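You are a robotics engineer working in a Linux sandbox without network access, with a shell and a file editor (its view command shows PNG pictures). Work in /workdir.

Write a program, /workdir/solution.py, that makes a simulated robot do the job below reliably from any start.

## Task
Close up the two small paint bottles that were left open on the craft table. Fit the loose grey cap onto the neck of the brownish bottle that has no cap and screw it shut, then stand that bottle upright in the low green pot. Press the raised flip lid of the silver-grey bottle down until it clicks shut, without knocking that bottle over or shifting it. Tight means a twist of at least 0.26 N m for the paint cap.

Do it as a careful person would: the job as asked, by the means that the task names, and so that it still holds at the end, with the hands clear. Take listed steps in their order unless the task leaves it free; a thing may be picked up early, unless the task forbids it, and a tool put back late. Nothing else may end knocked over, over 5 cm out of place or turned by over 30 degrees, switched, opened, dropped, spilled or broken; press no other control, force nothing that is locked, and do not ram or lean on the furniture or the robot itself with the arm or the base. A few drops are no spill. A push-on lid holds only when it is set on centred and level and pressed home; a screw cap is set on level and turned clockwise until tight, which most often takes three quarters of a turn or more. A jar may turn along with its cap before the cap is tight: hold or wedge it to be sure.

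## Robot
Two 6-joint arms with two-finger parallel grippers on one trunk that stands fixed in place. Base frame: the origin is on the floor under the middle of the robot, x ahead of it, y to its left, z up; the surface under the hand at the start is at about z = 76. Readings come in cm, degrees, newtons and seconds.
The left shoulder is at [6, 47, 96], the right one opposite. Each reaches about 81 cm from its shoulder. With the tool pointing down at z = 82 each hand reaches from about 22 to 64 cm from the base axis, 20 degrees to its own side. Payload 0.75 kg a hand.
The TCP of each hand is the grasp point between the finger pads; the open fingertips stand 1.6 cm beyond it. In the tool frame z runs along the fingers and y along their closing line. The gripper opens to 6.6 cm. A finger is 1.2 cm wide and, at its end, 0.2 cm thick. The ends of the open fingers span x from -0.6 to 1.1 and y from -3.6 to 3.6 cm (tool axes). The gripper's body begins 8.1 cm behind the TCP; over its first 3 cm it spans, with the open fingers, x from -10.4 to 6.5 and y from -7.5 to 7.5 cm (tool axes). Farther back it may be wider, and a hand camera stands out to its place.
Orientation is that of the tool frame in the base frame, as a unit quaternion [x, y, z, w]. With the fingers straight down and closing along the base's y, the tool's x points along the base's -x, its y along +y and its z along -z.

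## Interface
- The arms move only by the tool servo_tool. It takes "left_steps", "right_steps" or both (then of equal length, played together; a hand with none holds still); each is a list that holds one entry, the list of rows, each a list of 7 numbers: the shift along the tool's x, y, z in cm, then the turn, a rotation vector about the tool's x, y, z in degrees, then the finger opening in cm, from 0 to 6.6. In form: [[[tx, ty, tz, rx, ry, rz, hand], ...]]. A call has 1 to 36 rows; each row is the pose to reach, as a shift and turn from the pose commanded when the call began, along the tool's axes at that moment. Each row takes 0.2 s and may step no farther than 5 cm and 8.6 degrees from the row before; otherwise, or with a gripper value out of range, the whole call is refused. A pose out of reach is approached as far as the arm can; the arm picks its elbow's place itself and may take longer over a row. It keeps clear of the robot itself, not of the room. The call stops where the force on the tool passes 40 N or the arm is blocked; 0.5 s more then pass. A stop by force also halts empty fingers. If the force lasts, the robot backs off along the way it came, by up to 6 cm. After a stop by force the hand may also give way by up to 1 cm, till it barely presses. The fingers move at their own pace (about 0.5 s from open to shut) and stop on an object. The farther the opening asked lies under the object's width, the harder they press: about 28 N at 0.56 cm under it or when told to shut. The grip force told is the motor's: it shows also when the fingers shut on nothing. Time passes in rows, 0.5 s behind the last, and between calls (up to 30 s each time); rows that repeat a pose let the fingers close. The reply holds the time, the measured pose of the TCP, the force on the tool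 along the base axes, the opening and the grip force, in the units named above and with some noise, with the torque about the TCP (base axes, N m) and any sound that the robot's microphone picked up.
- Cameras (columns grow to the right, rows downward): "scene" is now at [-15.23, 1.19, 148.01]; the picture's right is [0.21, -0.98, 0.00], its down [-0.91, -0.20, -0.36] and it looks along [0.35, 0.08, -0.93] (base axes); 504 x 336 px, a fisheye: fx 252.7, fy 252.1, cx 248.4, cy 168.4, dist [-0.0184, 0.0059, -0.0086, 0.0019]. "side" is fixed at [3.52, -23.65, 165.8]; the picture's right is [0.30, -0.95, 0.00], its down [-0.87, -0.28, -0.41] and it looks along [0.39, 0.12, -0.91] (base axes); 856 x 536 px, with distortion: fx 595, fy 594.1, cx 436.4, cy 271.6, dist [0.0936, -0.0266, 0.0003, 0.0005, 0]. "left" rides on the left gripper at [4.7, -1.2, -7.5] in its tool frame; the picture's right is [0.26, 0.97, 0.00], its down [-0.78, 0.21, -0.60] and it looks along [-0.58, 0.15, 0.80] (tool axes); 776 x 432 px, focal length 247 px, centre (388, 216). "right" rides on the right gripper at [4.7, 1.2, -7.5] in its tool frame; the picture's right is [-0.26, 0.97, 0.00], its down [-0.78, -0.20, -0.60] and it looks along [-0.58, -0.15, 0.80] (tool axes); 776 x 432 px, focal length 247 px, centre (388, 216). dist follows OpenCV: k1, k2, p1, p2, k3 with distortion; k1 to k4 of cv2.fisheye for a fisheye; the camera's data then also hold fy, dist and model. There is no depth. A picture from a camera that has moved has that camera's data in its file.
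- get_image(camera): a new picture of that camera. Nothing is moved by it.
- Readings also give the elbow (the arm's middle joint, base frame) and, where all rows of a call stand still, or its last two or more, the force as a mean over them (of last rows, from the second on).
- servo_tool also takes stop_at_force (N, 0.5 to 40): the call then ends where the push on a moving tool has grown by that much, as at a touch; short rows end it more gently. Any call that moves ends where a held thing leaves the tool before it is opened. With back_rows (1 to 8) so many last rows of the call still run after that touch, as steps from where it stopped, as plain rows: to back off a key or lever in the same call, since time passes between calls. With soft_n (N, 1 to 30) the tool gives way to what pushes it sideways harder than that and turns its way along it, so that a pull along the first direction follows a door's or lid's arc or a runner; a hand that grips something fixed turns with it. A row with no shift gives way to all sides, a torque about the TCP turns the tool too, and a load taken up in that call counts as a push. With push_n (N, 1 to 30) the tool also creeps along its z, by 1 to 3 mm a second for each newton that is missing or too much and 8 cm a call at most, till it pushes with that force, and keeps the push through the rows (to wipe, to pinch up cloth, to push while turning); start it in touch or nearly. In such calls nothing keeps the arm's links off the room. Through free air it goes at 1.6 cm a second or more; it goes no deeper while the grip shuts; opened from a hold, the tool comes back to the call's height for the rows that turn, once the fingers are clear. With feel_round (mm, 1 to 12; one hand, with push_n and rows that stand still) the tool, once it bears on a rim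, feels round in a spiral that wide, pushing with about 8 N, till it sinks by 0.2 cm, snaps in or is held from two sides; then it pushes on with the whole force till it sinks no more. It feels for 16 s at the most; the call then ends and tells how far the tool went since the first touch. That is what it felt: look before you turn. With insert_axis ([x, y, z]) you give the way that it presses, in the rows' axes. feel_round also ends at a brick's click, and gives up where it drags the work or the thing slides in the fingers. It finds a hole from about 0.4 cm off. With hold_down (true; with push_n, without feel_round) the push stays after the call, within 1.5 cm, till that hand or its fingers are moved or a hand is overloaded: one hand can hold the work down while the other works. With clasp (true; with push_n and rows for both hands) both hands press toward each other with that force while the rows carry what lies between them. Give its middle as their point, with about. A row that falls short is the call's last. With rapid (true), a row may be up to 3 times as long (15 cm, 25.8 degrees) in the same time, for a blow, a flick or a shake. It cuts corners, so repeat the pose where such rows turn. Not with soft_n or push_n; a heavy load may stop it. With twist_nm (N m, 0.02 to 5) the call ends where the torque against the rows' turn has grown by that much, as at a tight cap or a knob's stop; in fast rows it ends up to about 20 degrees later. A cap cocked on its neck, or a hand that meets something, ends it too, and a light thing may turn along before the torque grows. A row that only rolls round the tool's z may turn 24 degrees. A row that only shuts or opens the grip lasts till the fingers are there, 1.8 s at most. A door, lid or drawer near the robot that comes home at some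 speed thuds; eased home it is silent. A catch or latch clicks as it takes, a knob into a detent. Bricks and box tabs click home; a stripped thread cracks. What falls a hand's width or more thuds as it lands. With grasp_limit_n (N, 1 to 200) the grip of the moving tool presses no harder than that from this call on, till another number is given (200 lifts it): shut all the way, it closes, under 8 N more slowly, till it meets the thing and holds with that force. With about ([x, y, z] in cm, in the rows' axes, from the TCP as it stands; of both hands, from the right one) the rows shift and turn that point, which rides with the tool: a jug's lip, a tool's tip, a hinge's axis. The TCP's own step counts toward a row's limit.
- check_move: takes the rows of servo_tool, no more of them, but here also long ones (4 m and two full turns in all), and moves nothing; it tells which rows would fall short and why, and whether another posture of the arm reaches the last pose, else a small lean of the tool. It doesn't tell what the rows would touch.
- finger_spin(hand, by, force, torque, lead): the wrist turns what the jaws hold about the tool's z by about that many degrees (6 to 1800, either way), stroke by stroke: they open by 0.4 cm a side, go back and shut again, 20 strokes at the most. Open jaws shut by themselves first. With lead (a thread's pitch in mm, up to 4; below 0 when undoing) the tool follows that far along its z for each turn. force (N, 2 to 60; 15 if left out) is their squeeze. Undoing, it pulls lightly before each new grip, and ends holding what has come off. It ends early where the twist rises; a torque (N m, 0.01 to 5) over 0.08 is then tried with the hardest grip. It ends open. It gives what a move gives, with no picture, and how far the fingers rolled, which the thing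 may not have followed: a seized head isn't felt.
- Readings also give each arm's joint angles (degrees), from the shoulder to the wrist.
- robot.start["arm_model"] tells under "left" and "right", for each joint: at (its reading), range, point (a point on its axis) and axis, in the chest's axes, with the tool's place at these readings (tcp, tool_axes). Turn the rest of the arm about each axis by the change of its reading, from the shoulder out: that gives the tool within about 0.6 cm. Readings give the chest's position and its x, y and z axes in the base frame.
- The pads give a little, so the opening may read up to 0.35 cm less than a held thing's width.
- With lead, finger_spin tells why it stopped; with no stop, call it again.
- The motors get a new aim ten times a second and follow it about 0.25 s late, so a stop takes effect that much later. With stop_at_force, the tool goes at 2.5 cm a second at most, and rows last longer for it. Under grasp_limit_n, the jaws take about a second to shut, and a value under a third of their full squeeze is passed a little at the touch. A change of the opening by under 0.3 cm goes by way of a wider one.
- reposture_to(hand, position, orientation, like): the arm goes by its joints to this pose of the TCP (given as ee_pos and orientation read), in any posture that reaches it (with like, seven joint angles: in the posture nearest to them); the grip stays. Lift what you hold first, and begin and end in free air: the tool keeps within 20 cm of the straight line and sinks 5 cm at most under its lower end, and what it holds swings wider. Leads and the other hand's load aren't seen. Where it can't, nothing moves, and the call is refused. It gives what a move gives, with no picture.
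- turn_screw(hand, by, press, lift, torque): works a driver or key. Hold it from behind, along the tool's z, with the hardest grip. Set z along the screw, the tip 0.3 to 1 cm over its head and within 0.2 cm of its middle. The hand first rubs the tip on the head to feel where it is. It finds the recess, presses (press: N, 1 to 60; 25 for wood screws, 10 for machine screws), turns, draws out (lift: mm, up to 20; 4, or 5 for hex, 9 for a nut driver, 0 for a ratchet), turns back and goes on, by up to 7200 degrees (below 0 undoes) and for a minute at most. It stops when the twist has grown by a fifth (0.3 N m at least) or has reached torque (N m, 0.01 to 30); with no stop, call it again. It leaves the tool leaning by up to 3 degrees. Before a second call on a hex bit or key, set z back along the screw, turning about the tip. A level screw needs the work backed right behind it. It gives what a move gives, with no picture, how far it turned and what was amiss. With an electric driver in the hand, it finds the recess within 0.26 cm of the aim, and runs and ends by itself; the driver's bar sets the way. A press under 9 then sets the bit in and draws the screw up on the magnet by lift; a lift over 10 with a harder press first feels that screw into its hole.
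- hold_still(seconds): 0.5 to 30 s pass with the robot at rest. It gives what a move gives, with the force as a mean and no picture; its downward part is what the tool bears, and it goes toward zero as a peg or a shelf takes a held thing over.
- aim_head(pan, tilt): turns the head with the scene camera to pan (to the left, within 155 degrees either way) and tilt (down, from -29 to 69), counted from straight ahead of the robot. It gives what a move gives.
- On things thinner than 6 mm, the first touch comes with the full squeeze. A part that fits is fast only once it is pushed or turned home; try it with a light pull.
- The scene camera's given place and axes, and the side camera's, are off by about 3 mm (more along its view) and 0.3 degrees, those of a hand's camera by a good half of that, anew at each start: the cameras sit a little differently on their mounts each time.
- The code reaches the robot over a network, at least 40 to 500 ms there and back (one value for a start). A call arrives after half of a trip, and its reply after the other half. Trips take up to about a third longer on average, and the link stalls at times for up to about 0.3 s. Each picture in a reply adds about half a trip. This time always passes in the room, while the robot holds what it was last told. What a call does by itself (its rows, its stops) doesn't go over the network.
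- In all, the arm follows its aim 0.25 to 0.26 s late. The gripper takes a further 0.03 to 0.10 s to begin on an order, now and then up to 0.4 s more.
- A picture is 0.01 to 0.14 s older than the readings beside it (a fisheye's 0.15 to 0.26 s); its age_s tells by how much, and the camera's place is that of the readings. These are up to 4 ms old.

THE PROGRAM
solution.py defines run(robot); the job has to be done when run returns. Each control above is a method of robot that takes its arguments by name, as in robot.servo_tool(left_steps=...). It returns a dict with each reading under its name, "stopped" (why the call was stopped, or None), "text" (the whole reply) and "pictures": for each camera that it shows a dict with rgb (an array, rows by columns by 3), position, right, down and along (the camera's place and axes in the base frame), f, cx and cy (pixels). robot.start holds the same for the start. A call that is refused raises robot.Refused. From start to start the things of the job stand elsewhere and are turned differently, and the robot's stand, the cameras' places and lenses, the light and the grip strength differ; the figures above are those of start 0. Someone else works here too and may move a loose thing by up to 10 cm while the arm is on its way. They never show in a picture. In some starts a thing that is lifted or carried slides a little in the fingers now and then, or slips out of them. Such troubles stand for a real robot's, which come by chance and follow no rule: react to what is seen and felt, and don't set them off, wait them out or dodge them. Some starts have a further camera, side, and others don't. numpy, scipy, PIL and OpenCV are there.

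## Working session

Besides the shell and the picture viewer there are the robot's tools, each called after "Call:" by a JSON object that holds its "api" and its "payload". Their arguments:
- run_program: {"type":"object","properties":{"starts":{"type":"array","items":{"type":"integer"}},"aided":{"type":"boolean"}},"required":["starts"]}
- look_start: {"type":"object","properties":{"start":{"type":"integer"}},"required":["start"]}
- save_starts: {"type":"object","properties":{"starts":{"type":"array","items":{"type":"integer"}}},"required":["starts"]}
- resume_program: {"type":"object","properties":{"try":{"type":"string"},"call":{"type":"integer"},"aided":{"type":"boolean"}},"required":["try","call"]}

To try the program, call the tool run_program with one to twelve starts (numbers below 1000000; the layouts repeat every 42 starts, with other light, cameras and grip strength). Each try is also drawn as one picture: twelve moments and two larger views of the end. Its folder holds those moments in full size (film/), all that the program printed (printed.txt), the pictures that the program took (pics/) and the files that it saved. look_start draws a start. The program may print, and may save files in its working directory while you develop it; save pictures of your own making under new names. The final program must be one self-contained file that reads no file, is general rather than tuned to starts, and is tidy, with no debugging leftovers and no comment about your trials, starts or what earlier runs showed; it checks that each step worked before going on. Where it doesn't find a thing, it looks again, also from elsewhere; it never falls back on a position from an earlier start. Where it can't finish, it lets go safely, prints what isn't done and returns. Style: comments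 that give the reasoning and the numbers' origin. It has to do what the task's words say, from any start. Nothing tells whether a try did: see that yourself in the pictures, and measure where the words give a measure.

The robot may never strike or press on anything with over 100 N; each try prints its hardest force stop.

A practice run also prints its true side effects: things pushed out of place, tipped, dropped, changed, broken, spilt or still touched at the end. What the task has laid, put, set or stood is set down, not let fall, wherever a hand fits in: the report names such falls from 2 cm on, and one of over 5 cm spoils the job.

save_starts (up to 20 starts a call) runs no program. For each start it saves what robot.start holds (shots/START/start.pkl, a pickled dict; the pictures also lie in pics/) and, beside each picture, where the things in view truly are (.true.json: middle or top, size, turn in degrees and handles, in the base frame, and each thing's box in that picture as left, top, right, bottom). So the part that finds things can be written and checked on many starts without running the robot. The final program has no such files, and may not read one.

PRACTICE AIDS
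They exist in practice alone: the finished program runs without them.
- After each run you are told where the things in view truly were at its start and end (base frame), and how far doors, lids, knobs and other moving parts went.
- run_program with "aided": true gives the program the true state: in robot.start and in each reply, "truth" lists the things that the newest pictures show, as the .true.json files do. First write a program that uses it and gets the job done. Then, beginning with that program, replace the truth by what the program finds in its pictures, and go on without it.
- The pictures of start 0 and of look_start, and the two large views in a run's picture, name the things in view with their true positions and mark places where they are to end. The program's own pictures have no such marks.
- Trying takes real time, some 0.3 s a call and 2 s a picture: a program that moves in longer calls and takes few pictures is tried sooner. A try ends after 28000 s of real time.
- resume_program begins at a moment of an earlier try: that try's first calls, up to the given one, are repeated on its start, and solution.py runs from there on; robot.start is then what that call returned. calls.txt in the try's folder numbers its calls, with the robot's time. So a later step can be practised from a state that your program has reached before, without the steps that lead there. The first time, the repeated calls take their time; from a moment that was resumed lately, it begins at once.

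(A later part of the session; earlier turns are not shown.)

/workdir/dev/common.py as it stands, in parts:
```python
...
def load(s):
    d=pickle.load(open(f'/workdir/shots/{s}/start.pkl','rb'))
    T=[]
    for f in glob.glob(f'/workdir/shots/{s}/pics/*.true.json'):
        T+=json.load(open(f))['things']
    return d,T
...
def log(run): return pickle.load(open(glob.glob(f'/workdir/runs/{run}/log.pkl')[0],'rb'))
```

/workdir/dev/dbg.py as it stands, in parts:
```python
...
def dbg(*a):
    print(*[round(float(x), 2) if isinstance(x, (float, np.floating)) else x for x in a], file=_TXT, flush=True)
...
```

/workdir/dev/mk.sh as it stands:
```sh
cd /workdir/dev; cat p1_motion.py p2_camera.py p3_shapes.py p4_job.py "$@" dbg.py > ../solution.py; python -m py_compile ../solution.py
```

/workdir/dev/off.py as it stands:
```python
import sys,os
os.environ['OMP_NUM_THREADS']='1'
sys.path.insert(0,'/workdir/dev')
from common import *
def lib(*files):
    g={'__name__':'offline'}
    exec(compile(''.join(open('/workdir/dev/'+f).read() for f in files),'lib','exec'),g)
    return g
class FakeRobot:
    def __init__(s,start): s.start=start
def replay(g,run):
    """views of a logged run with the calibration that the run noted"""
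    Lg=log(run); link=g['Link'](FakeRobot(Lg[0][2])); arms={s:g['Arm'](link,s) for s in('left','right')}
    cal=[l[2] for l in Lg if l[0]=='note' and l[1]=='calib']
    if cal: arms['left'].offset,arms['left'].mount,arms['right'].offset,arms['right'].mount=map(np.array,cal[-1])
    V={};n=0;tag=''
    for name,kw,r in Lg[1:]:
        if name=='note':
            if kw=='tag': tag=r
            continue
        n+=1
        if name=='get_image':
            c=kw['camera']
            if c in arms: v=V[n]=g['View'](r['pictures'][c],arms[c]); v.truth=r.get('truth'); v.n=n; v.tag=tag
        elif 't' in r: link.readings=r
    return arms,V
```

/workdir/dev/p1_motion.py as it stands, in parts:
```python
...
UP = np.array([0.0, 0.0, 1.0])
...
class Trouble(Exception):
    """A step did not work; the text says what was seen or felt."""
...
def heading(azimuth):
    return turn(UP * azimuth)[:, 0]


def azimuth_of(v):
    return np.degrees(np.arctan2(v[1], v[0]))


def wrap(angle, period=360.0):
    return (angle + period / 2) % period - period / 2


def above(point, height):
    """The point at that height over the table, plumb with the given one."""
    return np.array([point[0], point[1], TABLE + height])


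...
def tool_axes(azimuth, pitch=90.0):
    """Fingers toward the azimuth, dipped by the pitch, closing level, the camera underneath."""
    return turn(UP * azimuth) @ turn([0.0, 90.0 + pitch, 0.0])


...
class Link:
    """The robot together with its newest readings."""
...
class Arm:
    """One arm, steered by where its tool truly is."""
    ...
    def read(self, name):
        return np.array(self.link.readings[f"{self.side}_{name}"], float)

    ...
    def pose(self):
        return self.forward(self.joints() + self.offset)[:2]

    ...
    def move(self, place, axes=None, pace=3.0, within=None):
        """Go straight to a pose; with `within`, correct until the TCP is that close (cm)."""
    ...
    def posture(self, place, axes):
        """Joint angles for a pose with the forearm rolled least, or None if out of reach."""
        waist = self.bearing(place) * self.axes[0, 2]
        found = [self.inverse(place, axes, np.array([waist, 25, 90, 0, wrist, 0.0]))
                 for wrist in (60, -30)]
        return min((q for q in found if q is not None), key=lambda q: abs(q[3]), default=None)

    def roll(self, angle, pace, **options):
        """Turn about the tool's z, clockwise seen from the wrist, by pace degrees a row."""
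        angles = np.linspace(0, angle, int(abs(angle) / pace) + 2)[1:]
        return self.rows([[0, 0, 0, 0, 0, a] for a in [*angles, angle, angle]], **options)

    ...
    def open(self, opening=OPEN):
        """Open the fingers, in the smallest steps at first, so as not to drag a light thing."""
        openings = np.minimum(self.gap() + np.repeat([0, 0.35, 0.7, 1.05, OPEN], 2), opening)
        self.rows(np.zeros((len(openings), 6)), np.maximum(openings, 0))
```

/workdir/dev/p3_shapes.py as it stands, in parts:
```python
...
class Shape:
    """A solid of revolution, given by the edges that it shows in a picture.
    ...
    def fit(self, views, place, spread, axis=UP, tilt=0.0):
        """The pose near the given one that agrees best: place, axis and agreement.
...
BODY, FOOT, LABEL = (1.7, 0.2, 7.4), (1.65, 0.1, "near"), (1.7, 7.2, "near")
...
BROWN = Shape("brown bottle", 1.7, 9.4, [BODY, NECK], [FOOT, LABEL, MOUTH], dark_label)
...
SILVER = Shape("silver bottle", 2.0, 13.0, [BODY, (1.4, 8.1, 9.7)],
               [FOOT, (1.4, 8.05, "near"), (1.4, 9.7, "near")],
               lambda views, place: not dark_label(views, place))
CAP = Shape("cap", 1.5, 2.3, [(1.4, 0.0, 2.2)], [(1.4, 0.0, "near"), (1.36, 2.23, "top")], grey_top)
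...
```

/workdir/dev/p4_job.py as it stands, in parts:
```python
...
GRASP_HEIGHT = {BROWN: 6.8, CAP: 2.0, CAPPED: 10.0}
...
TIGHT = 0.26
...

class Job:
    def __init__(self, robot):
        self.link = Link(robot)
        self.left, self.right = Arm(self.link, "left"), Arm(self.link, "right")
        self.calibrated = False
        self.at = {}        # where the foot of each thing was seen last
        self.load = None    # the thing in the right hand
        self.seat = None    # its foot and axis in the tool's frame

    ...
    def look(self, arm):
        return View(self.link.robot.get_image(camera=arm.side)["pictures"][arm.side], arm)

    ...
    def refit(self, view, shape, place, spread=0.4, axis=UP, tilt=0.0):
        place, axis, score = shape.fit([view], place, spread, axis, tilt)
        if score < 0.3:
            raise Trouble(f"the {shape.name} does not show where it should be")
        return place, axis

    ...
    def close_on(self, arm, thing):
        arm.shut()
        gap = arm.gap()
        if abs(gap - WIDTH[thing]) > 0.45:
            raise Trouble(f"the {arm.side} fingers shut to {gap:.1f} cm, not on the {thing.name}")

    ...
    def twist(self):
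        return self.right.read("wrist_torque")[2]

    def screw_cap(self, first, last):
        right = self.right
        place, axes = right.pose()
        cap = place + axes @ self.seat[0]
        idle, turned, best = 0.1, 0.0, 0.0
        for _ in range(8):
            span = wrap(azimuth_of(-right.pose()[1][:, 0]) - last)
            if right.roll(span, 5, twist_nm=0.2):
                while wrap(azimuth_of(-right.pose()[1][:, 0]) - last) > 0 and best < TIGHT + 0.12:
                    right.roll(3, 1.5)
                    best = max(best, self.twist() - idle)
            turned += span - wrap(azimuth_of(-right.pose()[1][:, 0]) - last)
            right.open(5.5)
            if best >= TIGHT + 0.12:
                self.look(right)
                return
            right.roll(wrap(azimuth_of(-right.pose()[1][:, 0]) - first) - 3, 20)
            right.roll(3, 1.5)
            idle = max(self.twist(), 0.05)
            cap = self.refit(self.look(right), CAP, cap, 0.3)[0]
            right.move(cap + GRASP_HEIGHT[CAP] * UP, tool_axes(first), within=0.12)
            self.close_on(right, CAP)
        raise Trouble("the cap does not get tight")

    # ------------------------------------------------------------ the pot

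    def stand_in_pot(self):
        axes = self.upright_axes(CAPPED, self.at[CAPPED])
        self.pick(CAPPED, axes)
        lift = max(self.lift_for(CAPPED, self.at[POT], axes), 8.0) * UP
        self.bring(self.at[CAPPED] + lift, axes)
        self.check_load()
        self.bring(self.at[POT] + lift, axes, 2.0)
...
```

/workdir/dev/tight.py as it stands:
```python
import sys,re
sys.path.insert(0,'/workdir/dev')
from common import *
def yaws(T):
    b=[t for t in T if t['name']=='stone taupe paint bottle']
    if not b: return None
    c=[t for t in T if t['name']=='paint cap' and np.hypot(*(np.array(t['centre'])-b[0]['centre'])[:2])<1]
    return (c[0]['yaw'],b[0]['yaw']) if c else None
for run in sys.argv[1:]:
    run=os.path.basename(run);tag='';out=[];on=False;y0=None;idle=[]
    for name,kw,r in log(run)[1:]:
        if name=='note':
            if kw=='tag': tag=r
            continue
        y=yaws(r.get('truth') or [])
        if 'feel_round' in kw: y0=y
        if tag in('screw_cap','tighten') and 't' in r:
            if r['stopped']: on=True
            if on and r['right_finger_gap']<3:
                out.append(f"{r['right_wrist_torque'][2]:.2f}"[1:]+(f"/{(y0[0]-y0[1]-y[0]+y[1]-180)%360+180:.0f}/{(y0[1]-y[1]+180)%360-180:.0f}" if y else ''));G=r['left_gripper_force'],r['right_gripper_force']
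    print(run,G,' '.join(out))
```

```bash
cd /workdir/dev && python - <<'E'
s=open('p4_job.py').read()
a=s.index('    def screw_cap(self'); b=s.index('    # ------------------------------------------------------------ the pot')
s=s[:a]+'''    def screw_cap(self, first, last):
        right = self.right
        place, axes = right.pose()
        cap = place + axes @ self.seat[0]
        idle, twists = [0.05], []
        for _ in range(8):
            if twists or right.roll(right.roll_to(last), 5, twist_nm=0.2):
                while right.roll_to(last) > 0 and not tight(twists):
                    right.roll(3, 1.5)
                    twists.append(self.twist() - np.mean(idle))
            else:
                idle.append(self.twist())
            right.open(5.5)
            if tight(twists):
                self.at[BROWN][:2] = self.refit(self.look(right), CAP, cap, 0.5)[0][:2]
                return
            right.roll(right.roll_to(first), 20)
            cap = self.refit(self.look(right), CAP, cap, 0.4)[0]
            right.move(cap + GRASP_HEIGHT[CAP] * UP, tool_axes(first), within=0.12)
            self.close_on(right, CAP)
        raise Trouble("the cap does not get tight")

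'''+s[b:]
s=s.replace('''class Job:''','''def tight(twists):
    return max(twists, default=0) >= TIGHT + (0.2 if len(twists) < 20 else 0.08)


class Job:''')
open('p4_job.py','w').write(s)
s=open('p1_motion.py').read()
s=s.replace('''    def roll(self''','''    def roll_to(self, azimuth):
        """The roll that brings a downward tool to tool_axes(azimuth)."""
        return wrap(azimuth_of(-self.pose()[1][:, 0]) - azimuth)

    def roll(self''')
open('p1_motion.py','w').write(s)
E
sh mk.sh
cat > sum.py <<'E'
# one line per try: troubles, lowest fit scores, in-hand slides, things that jumped
import sys,re,os
for run in sys.argv[1:]:
    if not os.path.exists(run+'/dbg.txt'): continue
    L=open(run+'/dbg.txt').read().split('\n');out=[];n=0;low={}
    for l in L:
        m=re.match(r'  #(\d+)',l)
        if m: n=int(m[1])
        if l.startswith('!!') and not(out and out[-1].startswith(f'#{n} !!')): out.append(f'#{n} '+l[:110])
        m=re.match(r"FIT (.*?) 1 \[.*?\] d \[(.*?)\](?: lean \[(.*?)\])? score (.*)",l)
        if m:
            d=max(abs(float(x)) for x in m[2].split());le=max(abs(float(x)) for x in (m[3] or '0').split())
            if d>(.3 if m[3] else .8) or le>4 or float(m[4])<.42: out.append(f'#{n} {m[1]} d={d} lean={le} s={m[4]}')
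        if 'Error' in l or l.startswith('SAY'): out.append(l[:150])
    print(os.path.basename(run),n,' | '.join(out))
E
python sum.py ../runs/01[589]_*
```

```text
015_start2 175 #169 silver bottle d=0.09 lean=0.0 s=0.41
015_start3 187 #171 silver bottle d=0.1 lean=0.0 s=0.41 | #181 silver bottle d=0.1 lean=0.0 s=0.36
015_start4 191 #175 silver bottle d=0.21 lean=0.0 s=0.4 | #185 silver bottle d=0.13 lean=0.0 s=0.35
015_start5 181 
018_start6 181 #175 silver bottle d=0.38 lean=0.0 s=0.33
018_start7 188 #59 brown bottle d=1.06 lean=0.81 s=0.73 | #182 silver bottle d=0.16 lean=0.0 s=0.39
018_start8 191 #58 brown bottle d=1.14 lean=0.99 s=0.76
018_start9 205 #151 capped bottle d=0.98 lean=0.0 s=0.68
019_start10 178 
019_start11 183 #140 capped bottle d=0.59 lean=2.46 s=0.77
019_start12 201 #195 silver bottle d=0.22 lean=0.0 s=0.39
019_start13 198 #152 green pot d=0.25 lean=0.0 s=0.41 | #192 silver bottle d=0.12 lean=0.0 s=0.41
019_start14 232 #137 !! stand_in_pot stopped in row 8 (right hand): the held thing left the tool; the commanded pose is now the mea
019_start15 173 #167 silver bottle d=0.13 lean=0.0 s=0.4
```

Call:
{"api": "run_program", "payload": {"starts": [16,17,18,19,20,21], "aided": true}}

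```text
start 16: the program ran to its end; ended at 505 s after 253 calls; force stops 0; side effects: none; picture: runs/022_start16/film.png
truly, at the start (base frame, cm): stone taupe paint bottle middle [46.3, -2.8, 80.7], turned -122.0 degrees; water pot top [35.2, -24.6, 76.4], turned 57.0 degrees; silver bottle flip lid middle [48.2, 8.6, 87.2], turned to 70.0 degrees (shut 0.0, open 150.0); paint cap middle [47.0, 9.0, 84.9], turned 180.0 degrees; water pot middle [35.2, -24.6, 79.2], turned 57.0 degrees; stone taupe bottle flip lid middle [47.0, -17.0, 78.0], turned to -0.0 degrees (shut 0.0, open 150.0); silver paint bottle middle [47.0, 9.0, 80.7], turned 180.0 degrees; paint cap middle [47.0, -17.0, 76.8], turned 180.0 degrees; flat paintbrush middle [57.8, -9.7, 77.2], turned 0.0 degrees; clay heart middle [64.4, -1.6, 77.4], turned 180.0 degrees; clay flower middle [69.9, -11.9, 78.9], turned 180.0 degrees
truly, at the end (base frame, cm): stone taupe paint bottle middle [35.5, -24.8, 81.1], turned -133.0 degrees; water pot top [35.2, -24.6, 76.4], turned 57.0 degrees; silver bottle flip lid middle [46.9, 8.9, 86.0], turned to -0.0 degrees (shut 0.0, open 150.0); stone taupe bottle flip lid middle [35.4, -24.8, 86.4], turned to -0.0 degrees (shut 0.0, open 150.0); paint cap middle [35.5, -24.8, 85.3], turned 155.0 degrees; water pot middle [35.2, -24.6, 79.2], turned 57.0 degrees; paint cap middle [46.9, 8.9, 84.9], turned 180.0 degrees; red paint dish middle [45.0, -53.0, 77.3], turned 180.0 degrees; silver paint bottle middle [46.9, 8.9, 80.7], turned 180.0 degrees; fine paintbrush middle [33.0, -63.3, 76.4], turned -89.0 degrees; blue paint dish middle [45.0, -61.5, 77.3], turned 180.0 degrees; wide paintbrush middle [37.0, -63.3, 76.4], turned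 -89.0 degrees; blank canvas middle [63.0, -46.0, 76.8], turned -92.0 degrees; yellow paint dish middle [45.0, -70.0, 77.3], turned 180.0 degrees; tea biscuit middle [67.5, 28.8, 79.2], turned 177.0 degrees; tea biscuit middle [68.2, 27.2, 79.0], turned 177.0 degrees
truly, parts that move: silver bottle flip lid turns from 0 (shut) to 150 (open) degrees: 70 at the start, -0 to 70 on the way, -0 at the end; stone taupe bottle flip lid turns from 0 (shut) to 150 (open) degrees: -0 at the start, -0 to 0.6 on the way, -0 at the end; ivory bottle flip lid turns from 0 (shut) to 150 (open) degrees: -0 at the start, -0 to -0 on the way, -0 at the end; raw sienna bottle flip lid turns from 0 (shut) to 150 (open) degrees: 0 at the start, 0 to 0 on the way, 0 at the end; snow white bottle flip lid turns from 0 (shut) to 150 (open) degrees: -0 at the start, -0 to -0 on the way, -0 at the end
stopped in row 9 (right hand): the held thing left the tool; the commanded pose is now the measured one

start 17: the program ran to its end; ended at 343 s after 167 calls; force stops 0; side effects: none; picture: runs/022_start17/film.png
truly, at the start (base frame, cm): stone taupe paint bottle middle [46.4, -5.7, 80.7], turned 79.0 degrees; water pot top [41.0, -44.5, 76.4], turned 89.0 degrees; silver bottle flip lid middle [48.2, 3.6, 87.2], turned to 70.0 degrees (shut 0.0, open 150.0); paint cap middle [47.0, 4.0, 84.9], turned 180.0 degrees; silver paint bottle middle [47.0, 4.0, 80.7], turned -180.0 degrees; water pot middle [41.0, -44.5, 79.2], turned 89.0 degrees; stone taupe bottle flip lid middle [47.0, -22.0, 78.0], turned to -0.0 degrees (shut 0.0, open 150.0); paint cap middle [47.0, -22.0, 76.8], turned 180.0 degrees; flat paintbrush middle [57.9, -14.7, 77.2], turned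 0.0 degrees; red paint dish middle [45.0, -58.0, 77.3], turned 180.0 degrees; clay heart middle [64.4, -6.6, 77.4], turned 180.0 degrees; blank canvas middle [63.0, -51.0, 76.8], turned -92.0 degrees; tea biscuit middle [67.4, 23.8, 79.2], turned 177.0 degrees; tea biscuit middle [68.1, 22.3, 79.0], turned 177.0 degrees; grape middle [69.1, 19.1, 78.5], turned -180.0 degrees; grape middle [70.4, 18.3, 79.9], turned -180.0 degrees
truly, at the end (base frame, cm): stone taupe paint bottle middle [41.0, -43.7, 81.1], turned 75.0 degrees; water pot top [41.0, -44.5, 76.4], turned 89.0 degrees; silver bottle flip lid middle [47.1, 4.2, 86.0], turned to -0.0 degrees (shut 0.0, open 150.0); stone taupe bottle flip lid middle [41.0, -43.7, 86.4], turned to -0.0 degrees (shut 0.0, open 150.0); paint cap middle [41.0, -43.7, 85.3], turned 163.0 degrees; water pot middle [41.0, -44.5, 79.2], turned 89.0 degrees; paint cap middle [47.1, 4.2, 84.9], turned -180.0 degrees; red paint dish middle [45.0, -58.0, 77.3], turned 180.0 degrees; silver paint bottle middle [47.1, 4.2, 80.7], turned -180.0 degrees; fine paintbrush middle [33.0, -68.3, 76.4], turned -89.0 degrees; blue paint dish middle [45.0, -66.5, 77.3], turned 180.0 degrees; wide paintbrush middle [37.0, -68.3, 76.4], turned -89.0 degrees; blank canvas middle [63.0, -51.0, 76.8], turned -92.0 degrees; flat paintbrush middle [57.9, -14.7, 77.2], turned 0.0 degrees; tea biscuit middle [67.4, 23.8, 79.2], turned 177.0 degrees; tea biscuit middle [68.1, 22.3, 79.0], turned 177.0 degrees
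truly, parts that move: silver bottle flip lid turns from 0 (shut) to 150 (open) degrees: 70 at the start, -0 to 70 on the way, -0 at the end; stone taupe bottle flip lid turns from 0 (shut) to 150 (open) degrees: -0 at the start, -0 to 2.3 on the way, -0 at the end; ivory bottle flip lid turns from 0 (shut) to 150 (open) degrees: -0 at the start, -0 to -0 on the way, -0 at the end; raw sienna bottle flip lid turns from 0 (shut) to 150 (open) degrees: 0 at the start, 0 to 0 on the way, 0 at the end; snow white bottle flip lid turns from 0 (shut) to 150 (open) degrees: -0 at the start, -0 to -0 on the way, -0 at the end

start 18: the program ran to its end; ended at 438 s after 203 calls; force stops 0; side effects: none; picture: runs/022_start18/film.png
truly, at the start (base frame, cm): stone taupe paint bottle middle [46.8, 0.2, 80.7], turned -143.0 degrees; water pot top [45.0, -39.0, 76.4], turned -45.0 degrees; silver bottle flip lid middle [48.2, 8.6, 87.2], turned to 70.0 degrees (shut 0.0, open 150.0); paint cap middle [47.0, 9.0, 84.9], turned 180.0 degrees; stone taupe bottle flip lid middle [47.0, -17.0, 78.0], turned to -0.0 degrees (shut 0.0, open 150.0); paint cap middle [47.0, -17.0, 76.8], turned 180.0 degrees; water pot middle [45.0, -39.0, 79.2], turned -45.0 degrees; silver paint bottle middle [47.0, 9.0, 80.7], turned 180.0 degrees; flat paintbrush middle [57.8, -9.7, 77.2], turned 0.0 degrees; red paint dish middle [45.0, -53.0, 77.3], turned 180.0 degrees
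truly, at the end (base frame, cm): stone taupe paint bottle middle [44.8, -38.9, 81.1], turned -178.0 degrees; water pot top [45.0, -39.0, 76.4], turned -45.0 degrees; silver bottle flip lid middle [47.1, 9.0, 86.0], turned to -0.0 degrees (shut 0.0, open 150.0); stone taupe bottle flip lid middle [44.8, -38.9, 86.4], turned to 0.0 degrees (shut 0.0, open 150.0); paint cap middle [44.8, -38.9, 85.3], turned 129.0 degrees; water pot middle [45.0, -39.0, 79.2], turned -45.0 degrees; paint cap middle [47.1, 9.0, 84.9], turned -180.0 degrees; red paint dish middle [45.0, -53.0, 77.3], turned 180.0 degrees; silver paint bottle middle [47.1, 9.0, 80.7], turned -180.0 degrees; fine paintbrush middle [33.0, -63.3, 76.4], turned -89.0 degrees; blue paint dish middle [45.0, -61.5, 77.3], turned 180.0 degrees; wide paintbrush middle [37.0, -63.3, 76.4], turned -89.0 degrees; blank canvas middle [63.0, -46.0, 76.8], turned -92.0 degrees; yellow paint dish middle [45.0, -70.0, 77.3], turned 180.0 degrees; tea biscuit middle [67.5, 28.8, 79.2], turned 177.0 degrees; flat paintbrush middle [57.8, -9.7, 77.2], turned 0.0 degrees
truly, parts that move: silver bottle flip lid turns from 0 (shut) to 150 (open) degrees: 70 at the start, -0 to 70 on the way, -0 at the end; stone taupe bottle flip lid turns from 0 (shut) to 150 (open) degrees: -0 at the start, -0 to 2.3 on the way, 0 at the end; ivory bottle flip lid turns from 0 (shut) to 150 (open) degrees: -0 at the start, -0 to -0 on the way, -0 at the end; raw sienna bottle flip lid turns from 0 (shut) to 150 (open) degrees: 0 at the start, 0 to 0 on the way, 0 at the end; snow white bottle flip lid turns from 0 (shut) to 150 (open) degrees: -0 at the start, -0 to -0 on the way, -0 at the end

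start 19: the program ran to its end; ended at 414 s after 204 calls; force stops 0; side effects: none; picture: runs/022_start19/film.png
truly, at the start (base frame, cm): stone taupe paint bottle middle [50.0, -14.7, 80.7], turned 156.0 degrees; water pot top [41.9, -27.2, 76.4], turned -127.0 degrees; silver bottle flip lid middle [53.2, -1.4, 87.2], turned to 70.0 degrees (shut 0.0, open 150.0); paint cap middle [52.0, -1.0, 84.9], turned 180.0 degrees; silver paint bottle middle [52.0, -1.0, 80.7], turned 180.0 degrees; water pot middle [41.9, -27.2, 79.2], turned -127.0 degrees; stone taupe bottle flip lid middle [52.0, -27.0, 78.0], turned to -0.0 degrees (shut 0.0, open 150.0); paint cap middle [52.0, -27.0, 76.8], turned 180.0 degrees; flat paintbrush middle [62.8, -19.7, 77.2], turned 0.0 degrees; clay heart middle [69.4, -11.6, 77.4], turned 180.0 degrees; right table drawer middle [47.9, -34.0, 65.3], slid to 0.0 (shut 0.0, open 33.0); tea biscuit middle [72.5, 18.8, 79.2], turned 177.0 degrees; tea biscuit middle [73.2, 17.2, 79.0], turned 177.0 degrees; grape middle [74.1, 14.1, 78.5], turned 180.0 degrees
truly, at the end (base frame, cm): stone taupe paint bottle middle [42.1, -27.3, 81.1], turned 123.0 degrees; water pot top [41.9, -27.2, 76.4], turned -127.0 degrees; silver bottle flip lid middle [51.9, -1.0, 86.0], turned to -0.0 degrees (shut 0.0, open 150.0); stone taupe bottle flip lid middle [42.1, -27.3, 86.4], turned to 0.0 degrees (shut 0.0, open 150.0); paint cap middle [42.1, -27.3, 85.3], turned 129.0 degrees; water pot middle [41.9, -27.2, 79.2], turned -127.0 degrees; right table drawer middle [47.9, -34.0, 65.3], slid to 0.0 (shut 0.0, open 33.0); red paint dish middle [50.0, -63.0, 77.3], turned 180.0 degrees; paint cap middle [52.0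, -1.0, 84.9], turned -180.0 degrees; silver paint bottle middle [52.0, -1.0, 80.7], turned -180.0 degrees; left table drawer middle [48.0, 38.0, 65.3], slid to 0.0 (shut 0.0, open 33.0); fine paintbrush middle [38.0, -73.3, 76.4], turned -89.0 degrees; flat paintbrush middle [62.8, -19.7, 77.2], turned 0.0 degrees; blue paint dish middle [50.0, -71.5, 77.3], turned 180.0 degrees; wide paintbrush middle [42.0, -73.3, 76.4], turned -89.0 degrees
truly, parts that move: silver bottle flip lid turns from 0 (shut) to 150 (open) degrees: 70 at the start, -0 to 70 on the way, -0 at the end; stone taupe bottle flip lid turns from 0 (shut) to 150 (open) degrees: -0 at the start, -0 to 0.1 on the way, 0 at the end; right table drawer slides from 0 (shut) to 330 (open) mm: 0 at the start, 0 to 0 on the way, 0 at the end; left table drawer slides from 0 (shut) to 330 (open) mm: 0 at the start, 0 to 0 on the way, 0 at the end; raw sienna bottle flip lid turns from 0 (shut) to 150 (open) degrees: 0 at the start, 0 to 0 on the way, 0 at the end

start 20: the program ran to its end; ended at 386 s after 174 calls; force stops 0; side effects: none; picture: runs/022_start20/film.png
truly, at the start (base frame, cm): stone taupe paint bottle middle [46.3, -5.0, 80.7], turned -57.0 degrees; water pot top [38.6, -41.5, 76.4], turned 52.0 degrees; silver bottle flip lid middle [48.2, 3.6, 87.2], turned to 70.0 degrees (shut 0.0, open 150.0); paint cap middle [47.0, 4.0, 84.9], turned 180.0 degrees; silver paint bottle middle [47.0, 4.0, 80.7], turned 180.0 degrees; stone taupe bottle flip lid middle [47.0, -22.0, 78.0], turned to -0.0 degrees (shut 0.0, open 150.0); paint cap middle [47.0, -22.0, 76.8], turned 180.0 degrees; water pot middle [38.6, -41.5, 79.2], turned 52.0 degrees; flat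 paintbrush middle [57.8, -14.7, 77.2], turned 0.0 degrees; clay heart middle [64.4, -6.6, 77.4], turned 180.0 degrees; tea biscuit middle [67.5, 23.8, 79.2], turned 177.0 degrees; tea biscuit middle [68.2, 22.2, 79.0], turned 177.0 degrees; grape middle [70.4, 18.3, 79.9], turned 180.0 degrees; clay flower middle [69.9, -16.9, 78.9], turned 180.0 degrees; grape middle [71.7, 16.6, 80.7], turned 180.0 degrees; grape middle [71.4, 19.9, 80.6], turned 180.0 degrees
truly, at the end (base frame, cm): stone taupe paint bottle middle [38.6, -41.6, 81.1], turned -56.0 degrees; water pot top [38.6, -41.5, 76.4], turned 52.0 degrees; silver bottle flip lid middle [47.1, 4.0, 86.0], turned to -0.0 degrees (shut 0.0, open 150.0); stone taupe bottle flip lid middle [38.6, -41.6, 86.4], turned to -0.0 degrees (shut 0.0, open 150.0); paint cap middle [38.6, -41.6, 85.3], turned 164.0 degrees; water pot middle [38.6, -41.5, 79.2], turned 52.0 degrees; red paint dish middle [45.0, -58.0, 77.3], turned 180.0 degrees; paint cap middle [47.1, 4.0, 84.9], turned -180.0 degrees; silver paint bottle middle [47.1, 4.0, 80.7], turned -180.0 degrees; fine paintbrush middle [33.0, -68.3, 76.4], turned -89.0 degrees; blue paint dish middle [45.0, -66.5, 77.3], turned 180.0 degrees; wide paintbrush middle [37.0, -68.3, 76.4], turned -89.0 degrees; blank canvas middle [63.0, -51.0, 76.8], turned -92.0 degrees; flat paintbrush middle [57.8, -14.7, 77.2], turned 0.0 degrees; tea biscuit middle [67.5, 23.8, 79.2], turned 177.0 degrees; tea biscuit middle [68.2, 22.2, 79.0], turned 177.0 degrees
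truly, parts that move: silver bottle flip lid turns from 0 (shut) to 150 (open) degrees: 70 at the start, -0 to 70 on the way, -0 at the end; stone taupe bottle flip lid turns from 0 (shut) to 150 (open) degrees: -0 at the start, -0 to 1.3 on the way, -0 at the end; raw sienna bottle flip lid turns from 0 (shut) to 150 (open) degrees: 0 at the start, 0 to 0 on the way, 0 at the end; snow white bottle flip lid turns from 0 (shut) to 150 (open) degrees: -0 at the start, -0 to -0 on the way, -0 at the end; ivory bottle flip lid turns from 0 (shut) to 150 (open) degrees: -0 at the start, -0 to -0 on the way, -0 at the end

start 21: the program ran to its end; ended at 364 s after 178 calls; force stops 0; side effects: none; picture: runs/022_start21/film.png
truly, at the start (base frame, cm): stone taupe paint bottle middle [43.8, -7.1, 80.7], turned 53.0 degrees; water pot top [36.5, -21.6, 76.4], turned 46.0 degrees; silver bottle flip lid middle [48.2, 8.6, 87.2], turned to 70.0 degrees (shut 0.0, open 150.0); paint cap middle [47.0, 9.0, 84.9], turned 180.0 degrees; silver paint bottle middle [47.0, 9.0, 80.7], turned 180.0 degrees; water pot middle [36.5, -21.6, 79.2], turned 46.0 degrees; stone taupe bottle flip lid middle [47.0, -17.0, 78.0], turned to -0.0 degrees (shut 0.0, open 150.0); paint cap middle [47.0, -17.0, 76.8], turned 180.0 degrees; flat paintbrush middle [57.8, -9.7, 77.2], turned 0.0 degrees; clay heart middle [64.4, -1.6, 77.4], turned 180.0 degrees; red paint dish middle [45.0, -53.0, 77.3], turned 180.0 degrees; grape middle [70.4, 23.3, 79.9], turned 180.0 degrees; tea biscuit middle [68.2, 27.2, 79.0], turned 177.0 degrees; tea biscuit middle [67.5, 28.8, 79.2], turned 177.0 degrees; grape middle [71.7, 21.6, 80.7], turned 180.0 degrees; grape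 middle [72.5, 24.2, 82.2], turned 180.0 degrees
truly, at the end (base frame, cm): stone taupe paint bottle middle [36.8, -21.3, 81.1], turned 28.0 degrees; water pot top [36.5, -21.6, 76.4], turned 46.0 degrees; silver bottle flip lid middle [47.1, 9.0, 86.0], turned to -0.0 degrees (shut 0.0, open 150.0); stone taupe bottle flip lid middle [36.7, -21.3, 86.4], turned to -0.0 degrees (shut 0.0, open 150.0); paint cap middle [36.8, -21.3, 85.3], turned 139.0 degrees; water pot middle [36.5, -21.6, 79.2], turned 46.0 degrees; paint cap middle [47.1, 9.0, 84.9], turned -180.0 degrees; red paint dish middle [45.0, -53.0, 77.3], turned 180.0 degrees; silver paint bottle middle [47.1, 9.0, 80.7], turned -180.0 degrees; fine paintbrush middle [33.0, -63.3, 76.4], turned -89.0 degrees; blue paint dish middle [45.0, -61.5, 77.3], turned 180.0 degrees; wide paintbrush middle [37.0, -63.3, 76.4], turned -89.0 degrees; blank canvas middle [63.0, -46.0, 76.8], turned -92.0 degrees; yellow paint dish middle [45.0, -70.0, 77.3], turned 180.0 degrees; tea biscuit middle [68.2, 27.2, 79.0], turned 177.0 degrees; flat paintbrush middle [57.8, -9.7, 77.2], turned 0.0 degrees
truly, parts that move: silver bottle flip lid turns from 0 (shut) to 150 (open) degrees: 70 at the start, -0 to 70 on the way, -0 at the end; stone taupe bottle flip lid turns from 0 (shut) to 150 (open) degrees: -0 at the start, -0 to 1.6 on the way, -0 at the end; raw sienna bottle flip lid turns from 0 (shut) to 150 (open) degrees: 0 at the start, 0 to 0 on the way, 0 at the end; ivory bottle flip lid turns from 0 (shut) to 150 (open) degrees: -0 at the start, -0 to -0 on the way, -0 at the end
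```

```bash
cd /workdir; python dev/sum.py runs/022_*; python dev/tight.py runs/022_* | awk '{printf "%s %s %s n=%d", $1,$2,$3,NF-3; for(i=NF-2;i<=NF;i++) printf " %s",$i; print ""}'
```

```text
022_start16 253 #152 !! stand_in_pot stopped in row 9 (right hand): the held thing left the tool; the commanded pose is now the mea
022_start17 167 
022_start18 203 #197 silver bottle d=0.2 lean=0.0 s=0.41
022_start19 204 #198 silver bottle d=0.07 lean=0.0 s=0.38
022_start20 174 #168 silver bottle d=0.15 lean=0.0 s=0.36
022_start21 178 
022_start16 (22.8, 25.4) n=8 .48/347/10 .43/350/10 .55/352/10
022_start17 (33.4, 32.9) n=4 .29/347/0 .47/349/0 .51/352/0
022_start18 (23.0, 24.1) n=20 .28/355/36 .44/355/37 .53/355/38
022_start19 (21.7, 22.0) n=21 .50/349/37 .52/351/37 .55/352/37
022_start20 (32.8, 32.5) n=6 .43/350/-1 .47/353/-1 .54/355/-1
022_start21 (33.0, 32.6) n=12 .51/352/21 .49/352/24 .53/353/26
```

```bash
cd /workdir && f(){ echo == $1; awk -v a=$2 -v b=$3 '/^  #/{n=substr($1,2)+0} n>=a&&n<=b' runs/$1/dbg.txt | sed 's/ q6 .* g / g /' | cut -c1-200; }; f 018_start7 50 63; f 018_start8 50 61; f 019_start11 137 143; f 022_start16 150 154
```

```text
== 018_start7
  #50 r p [47.29, -5.98, 82.6] g 3.36 32.9    brown=[[47.2,-5.5,80.8],158.0,1]
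  #51 r p [47.07, -6.21, 82.67] g 3.36 33.0    brown=[[46.9,-5.7,80.8],158.0,1]
  #52 r p [47.14, -6.16, 83.53] g 3.36 33.4    brown=[[47.0,-5.7,81.7],159.0,1]
  #53 r p [35.1, -10.0, 83.9] g 3.36 32.4    brown=[[35.0,-9.2,80.9],157.0,2]
>> put_down 
  #54 r p [35.14, -10.02, 83.64] g 3.36 33.4    brown=[[35.0,-9.2,80.7],157.0,1]
  #55 r p [35.03, -10.02, 83.65] g 3.36 32.8    brown=[[34.9,-9.2,80.7],157.0,1]
  #56 r p [34.98, -10.04, 83.67] g 3.36 33.0    brown=[[34.8,-9.2,80.7],157.0,1]
  #57 r p [35.0, -10.05, 83.65] g 3.36 33.2    
  #58 r p [35.02, -10.0, 83.67] g 3.36 32.8    
  #59 pic right 
FIT brown bottle 1 [35.14 -8.8  75.89] d [ 0.05  0.06 -1.06] lean [-0.81  0.71] score 0.73
  #60 r p [34.81, -10.24, 83.66] g 3.36 33.2    brown=[[34.6,-9.4,80.7],157.0,1]
  #61 r p [34.71, -10.33, 83.66] g 3.36 33.1    brown=[[34.5,-9.6,80.7],158.0,1]
  #62 r p [34.74, -10.37, 83.67] g 3.36 32.9    brown=[[34.6,-9.6,80.7],157.0,1]
  #63 r p [34.67, -10.19, 83.7] g 3.36 33.0    brown=[[34.5,-9.4,80.8],157.0,1]
== 018_start8
  #50 r p [44.94, -12.03, 83.48] g 3.34 32.1    brown=[[44.9,-12.1,81.2],-122.0,0]
  #51 r p [44.82, -11.98, 83.82] g 3.34 31.9    brown=[[44.8,-12.0,81.5],-122.0,0]
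  #52 r p [35.26, -8.91, 84.23] g 3.34 31.8    brown=[[35.5,-8.9,80.8],-128.0,2]
>> put_down 
  #53 r p [35.19, -8.79, 84.23] g 3.34 32.2    brown=[[35.4,-8.8,80.8],-128.0,2]
  #54 r p [35.23, -8.74, 84.2] g 3.34 31.7    brown=[[35.4,-8.7,80.7],-128.0,2]
  #55 r p [35.11, -8.75, 84.18] g 3.34 31.7    brown=[[35.3,-8.8,80.7],-129.0,2]
  #56 r p [35.1, -8.75, 84.18] g 3.31 32.0    brown=[[35.3,-8.8,80.7],-128.0,2]
  #57 r p [35.11, -8.78, 84.14] g 3.31 31.9    brown=[[35.3,-8.8,80.7],-128.0,1]
  #58 pic right 
FIT brown bottle 1 [35.16 -8.93 76.2 ] d [ 0.02 -0.09 -1.14] lean [-0.99  0.58] score 0.76
  #59 r p [34.82, -9.01, 84.16] g 3.31 31.5    brown=[[34.9,-9.0,80.7],-128.0,1]
  #60 r p [34.78, -9.14, 84.15] g 3.31 32.1    brown=[[34.9,-9.2,80.7],-128.0,1]
  #61 r p [34.89, -8.94, 84.21] g 3.31 32.2    brown=[[35.1,-9.0,80.8],-128.0,1]
== 019_start11
  #137 r p [34.45, -9.27, 86.38] g 6.47 0.0    
  #138 r p [34.45, -9.23, 86.38] g 2.69 28.0    brown=[[34.4,-8.4,80.8],130.0,3] cap=[[34.4,-8.6,85.0],131.0,3]
  #139 r p [34.55, -9.33, 93.82] g 2.69 28.1    brown=[[34.5,-8.5,88.2],130.0,2] cap=[[34.5,-8.7,92.4],131.0,2]
  #140 pic right 
FIT capped bottle 1 [34.57 -8.14 83.72] d [-0.11  0.59  0.09] lean [ 1.06 -2.46] score 0.77
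  #141 r p [47.85, -33.99, 94.3] g 2.69 27.9    brown=[[47.9,-33.8,88.8],130.0,1] cap=[[47.9,-33.8,93.0],131.0,1]
  #142 pic right 
FIT capped bottle 1 [ 48.39 -33.3   84.29] d [-0.04  0.06  0.07] lean [ 0.43 -1.43] score 0.69
FIT green pot 1 [ 49.15 -33.51  76.25] d [0.25 0.26 0.05] score 0.54
  #143 r p [48.8, -34.09, 94.18] g 2.69 27.8    brown=[[49.0,-34.0,88.8],130.0,1] cap=[[48.9,-33.9,93.0],131.0,1]
== 022_start16
  #150 r p [35.16, -9.51, 86.23] g 6.59 0.1    
  #151 r p [35.17, -9.5, 86.23] g 2.65 25.0    
  #152 r p [35.24, -9.5, 93.84] g 0.0 19.5  ): the held thing left the tool; the commanded pose is now the measured   brown=[[34.6,-8.8,80.7],-132.0,0] cap=[[34.6,-8.8,84.9],156.0,0]
!! stand_in_pot stopped in row 9 (right hand): the held thing left the tool; the commanded pose is now the measured one
  #153 pic right 
>> let_go
>> park right
  #154 r p [35.24, -9.5, 93.8] g 6.58 0.1    
```

```bash
cd /workdir && cat > dev/moved.py <<'E'
import sys,re,os,ast,numpy as np
for run in sys.argv[1:]:
    if not os.path.exists(run+'/dbg.txt'): continue
    last={};g=6.6;out=[];pg=6.6
    for l in open(run+'/dbg.txt'):
        m=re.match(r'  #\d+ r .* g (\S+) ',l)
        if m: pg,g=g,float(m[1])
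        for k,v in re.findall(r'(\w+)=\[(\[.*?\])',l):
            p=np.array(ast.literal_eval(v))
            if k in last and np.linalg.norm(p-last[k])>1.0 and g>4 and k!='lid': out.append(f'{l.split()[0]} {k} {last[k]}->{p}')
            last[k]=p
    if out: print(os.path.basename(run),' | '.join(out))
E
python dev/moved.py runs/01[3589]_* runs/022*
```

```text
015_start5 #144 brown [ 42.9 -42.5  81.1]->[ 42.7 -41.1  81.1] | #144 cap [ 42.9 -42.5  85.3]->[ 42.7 -41.1  85.3]
018_start7 #158 brown [ 38.7 -41.4  81.1]->[ 38.6 -40.   81.1] | #158 cap [ 38.7 -41.4  85.3]->[ 38.6 -40.   85.3]
```

```bash
cd /workdir && cat > /tmp/k.py <<'E'
import sys
sys.path.insert(0,'/workdir/dev')
from off import *
g=lib('p1_motion.py','p2_camera.py','p3_shapes.py');globals().update({k:v for k,v in g.items() if k[0]!='_'})
d,_=load(0);link=Link(FakeRobot(d));R=Arm(link,'right')
print(R.limits.T)
for pitch in (90,110,130,140):
  for roll in (0,45,90,120,150):
    ok=[]
    for r in range(28,80,2):
        qs=[R.posture(above(R.shoulder+r*heading(40),h)-b*tool_axes(40+roll,pitch)[:,2],tool_axes(40+roll,pitch)) for h,b in ((2,0),(2,8),(12,8))]
        if all(q is not None and q[4]>12 for q in qs): ok.append((r,qs[0][3:].round()))
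    print(pitch,roll,ok[:1],ok[-1:])
for pitch in (25,35,40,45,50):
    print(pitch,[(r,[None if q is None else round(q[4]) for q in [R.posture(above(R.shoulder+r*heading(40),h),tool_axes(40,pitch)) for h in (2,6,14,20)]]) for r in (40,48,56,74,78)])
T={'SILVER':SILVER,
'top':Shape('t',2,13,[(1.7,6,7.4),(1.4,8.1,9.7)],[(1.4,8.05,'near'),(1.4,9.7,'near')]),
'top2':Shape('t',2,13,[(1.4,8.1,9.7)],[(1.4,8.05,'near'),(1.4,9.7,'near')]),
'top3':Shape('t',2,13,[(1.4,8.1,9.7)],[FOOT,(1.4,8.05,'near'),(1.4,9.7,'near')]),
'shut':Shape('t',2,13,[(1.4,8.1,10.2)],[(1.4,8.05,'near'),(1.36,10.28,'top')])}
for run in sorted(glob.glob('runs/01[89]_*')+glob.glob('runs/022*')):
    run=os.path.basename(run);arms,V=replay(g,run)
    F=[l[2] for l in log(run) if l[0]=='note' and l[1]=='fit']
    vs=list(V.values())[-2:];o=''
    for v,f,ks in zip(vs,F[-2:],(['SILVER','top','top2','top3'],['shut'])):
        for k in ks:
            p,_,s=T[k].fit([v],f[2],.4);o+=f' {k} {s:.2f} {np.linalg.norm(p-F[-2][6][0]):.1f}'
    print(run,o)
E
python /tmp/k.py
```

```text
[[-175. -104.    2. -175. -105. -175.]
 [ 175.   70.  178.  175.  126.  175.]]
90 0 [(28, array([-0., 31., -0.]))] [(56, array([-0., 69., -0.]))]
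90 45 [(28, array([ -0.,  31., -45.]))] [(56, array([ -0.,  69., -45.]))]
90 90 [(28, array([ -0.,  31., -90.]))] [(56, array([ -0.,  69., -90.]))]
90 120 [(28, array([  -0.,   31., -120.]))] [(56, array([  -0.,   69., -120.]))]
90 150 [(28, array([  -0.,   31., -150.]))] [(56, array([  -0.,   69., -150.]))]
110 0 [(28, array([-0., 56., -0.]))] [(48, array([-0., 85., -0.]))]
110 45 [(28, array([-15.,  51., -25.]))] [(50, array([-13.,  82., -36.]))]
110 90 [(28, array([-32.,  38., -49.]))] [(56, array([-21.,  73., -76.]))]
110 120 [(28, array([-46.,  27., -64.]))] [(62, array([ -19.,   70., -109.]))]
110 150 [(28, array([-63.,  14., -80.]))] [(64, array([ -13.,   58., -141.]))]
130 0 [(28, array([-0., 78., -0.]))] [(38, array([-0., 94., -0.]))]
130 45 [(28, array([-21.,  71., -18.]))] [(44, array([-22.,  94., -30.]))]
130 90 [(28, array([-46.,  54., -28.]))] [(56, array([-39.,  82., -67.]))]
130 120 [(28, array([-74.,  42., -25.]))] [(64, array([-42.,  65., -93.]))]
130 150 [(28, array([-122.,   36.,  -10.]))] [(70, array([ -32.,   46., -127.]))]
140 0 [(28, array([-0., 89., -0.]))] [(32, array([-0., 95., -0.]))]
140 45 [(28, array([-22.,  81., -16.]))] [(40, array([-25.,  98., -26.]))]
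140 90 [(28, array([-49.,  63., -22.]))] [(54, array([-48.,  84., -60.]))]
140 120 [(28, array([-78.,  51., -14.]))] [(64, array([-55.,  64., -83.]))]
140 150 [(28, array([-124.,   51.,    3.]))] [(70, array([ -54.,   36., -106.]))]
25 [(40, [-67, -59, -39, -22]), (48, [-52, -46, -32, -19]), (56, [-40, -35, -23, -13]), (74, [-5, -3, 5, 12]), (78, [None, None, 19, 30])]
35 [(40, [-48, -39, -20, -5]), (48, [-35, -29, -14, -2]), (56, [-23, -18, -6, 3]), (74, [12, 15, 23, 32]), (78, [None, None, None, None])]
40 [(40, [-38, -30, -11, 4]), (48, [-27, -20, -6, 6]), (56, [-15, -10, 2, 12]), (74, [None, 24, 34, 45]), (78, [None, None, None, None])]
45 [(40, [-29, -21, -2, 12]), (48, [-18, -12, 3, 14]), (56, [-7, -2, 10, 20]), (74, [None, 36, 49, None]), (78, [None, None, None, None])]
50 [(40, [-20, -12, 6, 19]), (48, [-10, -3, 11, 22]), (56, [1, 7, 18, 28]), (74, [None, None, None, None]), (78, [None, None, None, None])]
018_start6  SILVER 0.49 0.0 top 0.68 0.7 top2 0.70 0.7 top3 0.62 0.1 shut 0.72 0.3
018_start7  SILVER 0.42 0.0 top 0.65 1.1 top2 0.67 1.2 top3 0.51 0.0 shut 0.73 0.2
018_start8  SILVER 0.44 0.0 top 0.60 0.4 top2 0.68 0.6 top3 0.57 0.1 shut 0.75 0.1
018_start9  SILVER 0.48 0.0 top 0.61 1.2 top2 0.64 1.2 top3 0.59 0.0 shut 0.69 0.2
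019_start10  SILVER 0.50 0.0 top 0.67 0.9 top2 0.71 0.6 top3 0.63 0.0 shut 0.70 0.2
019_start11  SILVER 0.45 0.0 top 0.63 0.9 top2 0.70 0.9 top3 0.56 0.1 shut 0.73 0.1
019_start12  SILVER 0.47 0.0 top 0.63 0.9 top2 0.71 0.9 top3 0.58 0.0 shut 0.65 0.1
019_start13  SILVER 0.53 0.0 top 0.63 0.7 top2 0.69 0.7 top3 0.58 0.1 shut 0.67 0.2
019_start14  SILVER 0.50 0.0 top 0.65 0.4 top2 0.69 0.4 top3 0.60 0.1 shut 0.72 0.2
019_start15  SILVER 0.42 0.0 top 0.59 1.0 top2 0.65 1.0 top3 0.53 0.1 shut 0.63 0.3
022_start16  SILVER 0.47 0.0 top 0.69 1.0 top2 0.72 1.0 top3 0.59 0.1 shut 0.75 0.1
022_start17  SILVER 0.45 0.0 top 0.62 0.7 top2 0.67 0.7 top3 0.56 0.1 shut 0.73 0.2
022_start18  SILVER 0.45 0.0 top 0.59 0.9 top2 0.65 0.9 top3 0.57 0.0 shut 0.74 0.2
022_start19  SILVER 0.45 0.0 top 0.60 0.9 top2 0.62 0.8 top3 0.53 0.0 shut 0.69 0.1
022_start20  SILVER 0.43 0.0 top 0.63 0.9 top2 0.68 1.0 top3 0.50 0.1 shut 0.76 0.4
022_start21  SILVER 0.52 0.0 top 0.69 0.8 top2 0.75 0.8 top3 0.60 0.0 shut 0.77 0.2
```

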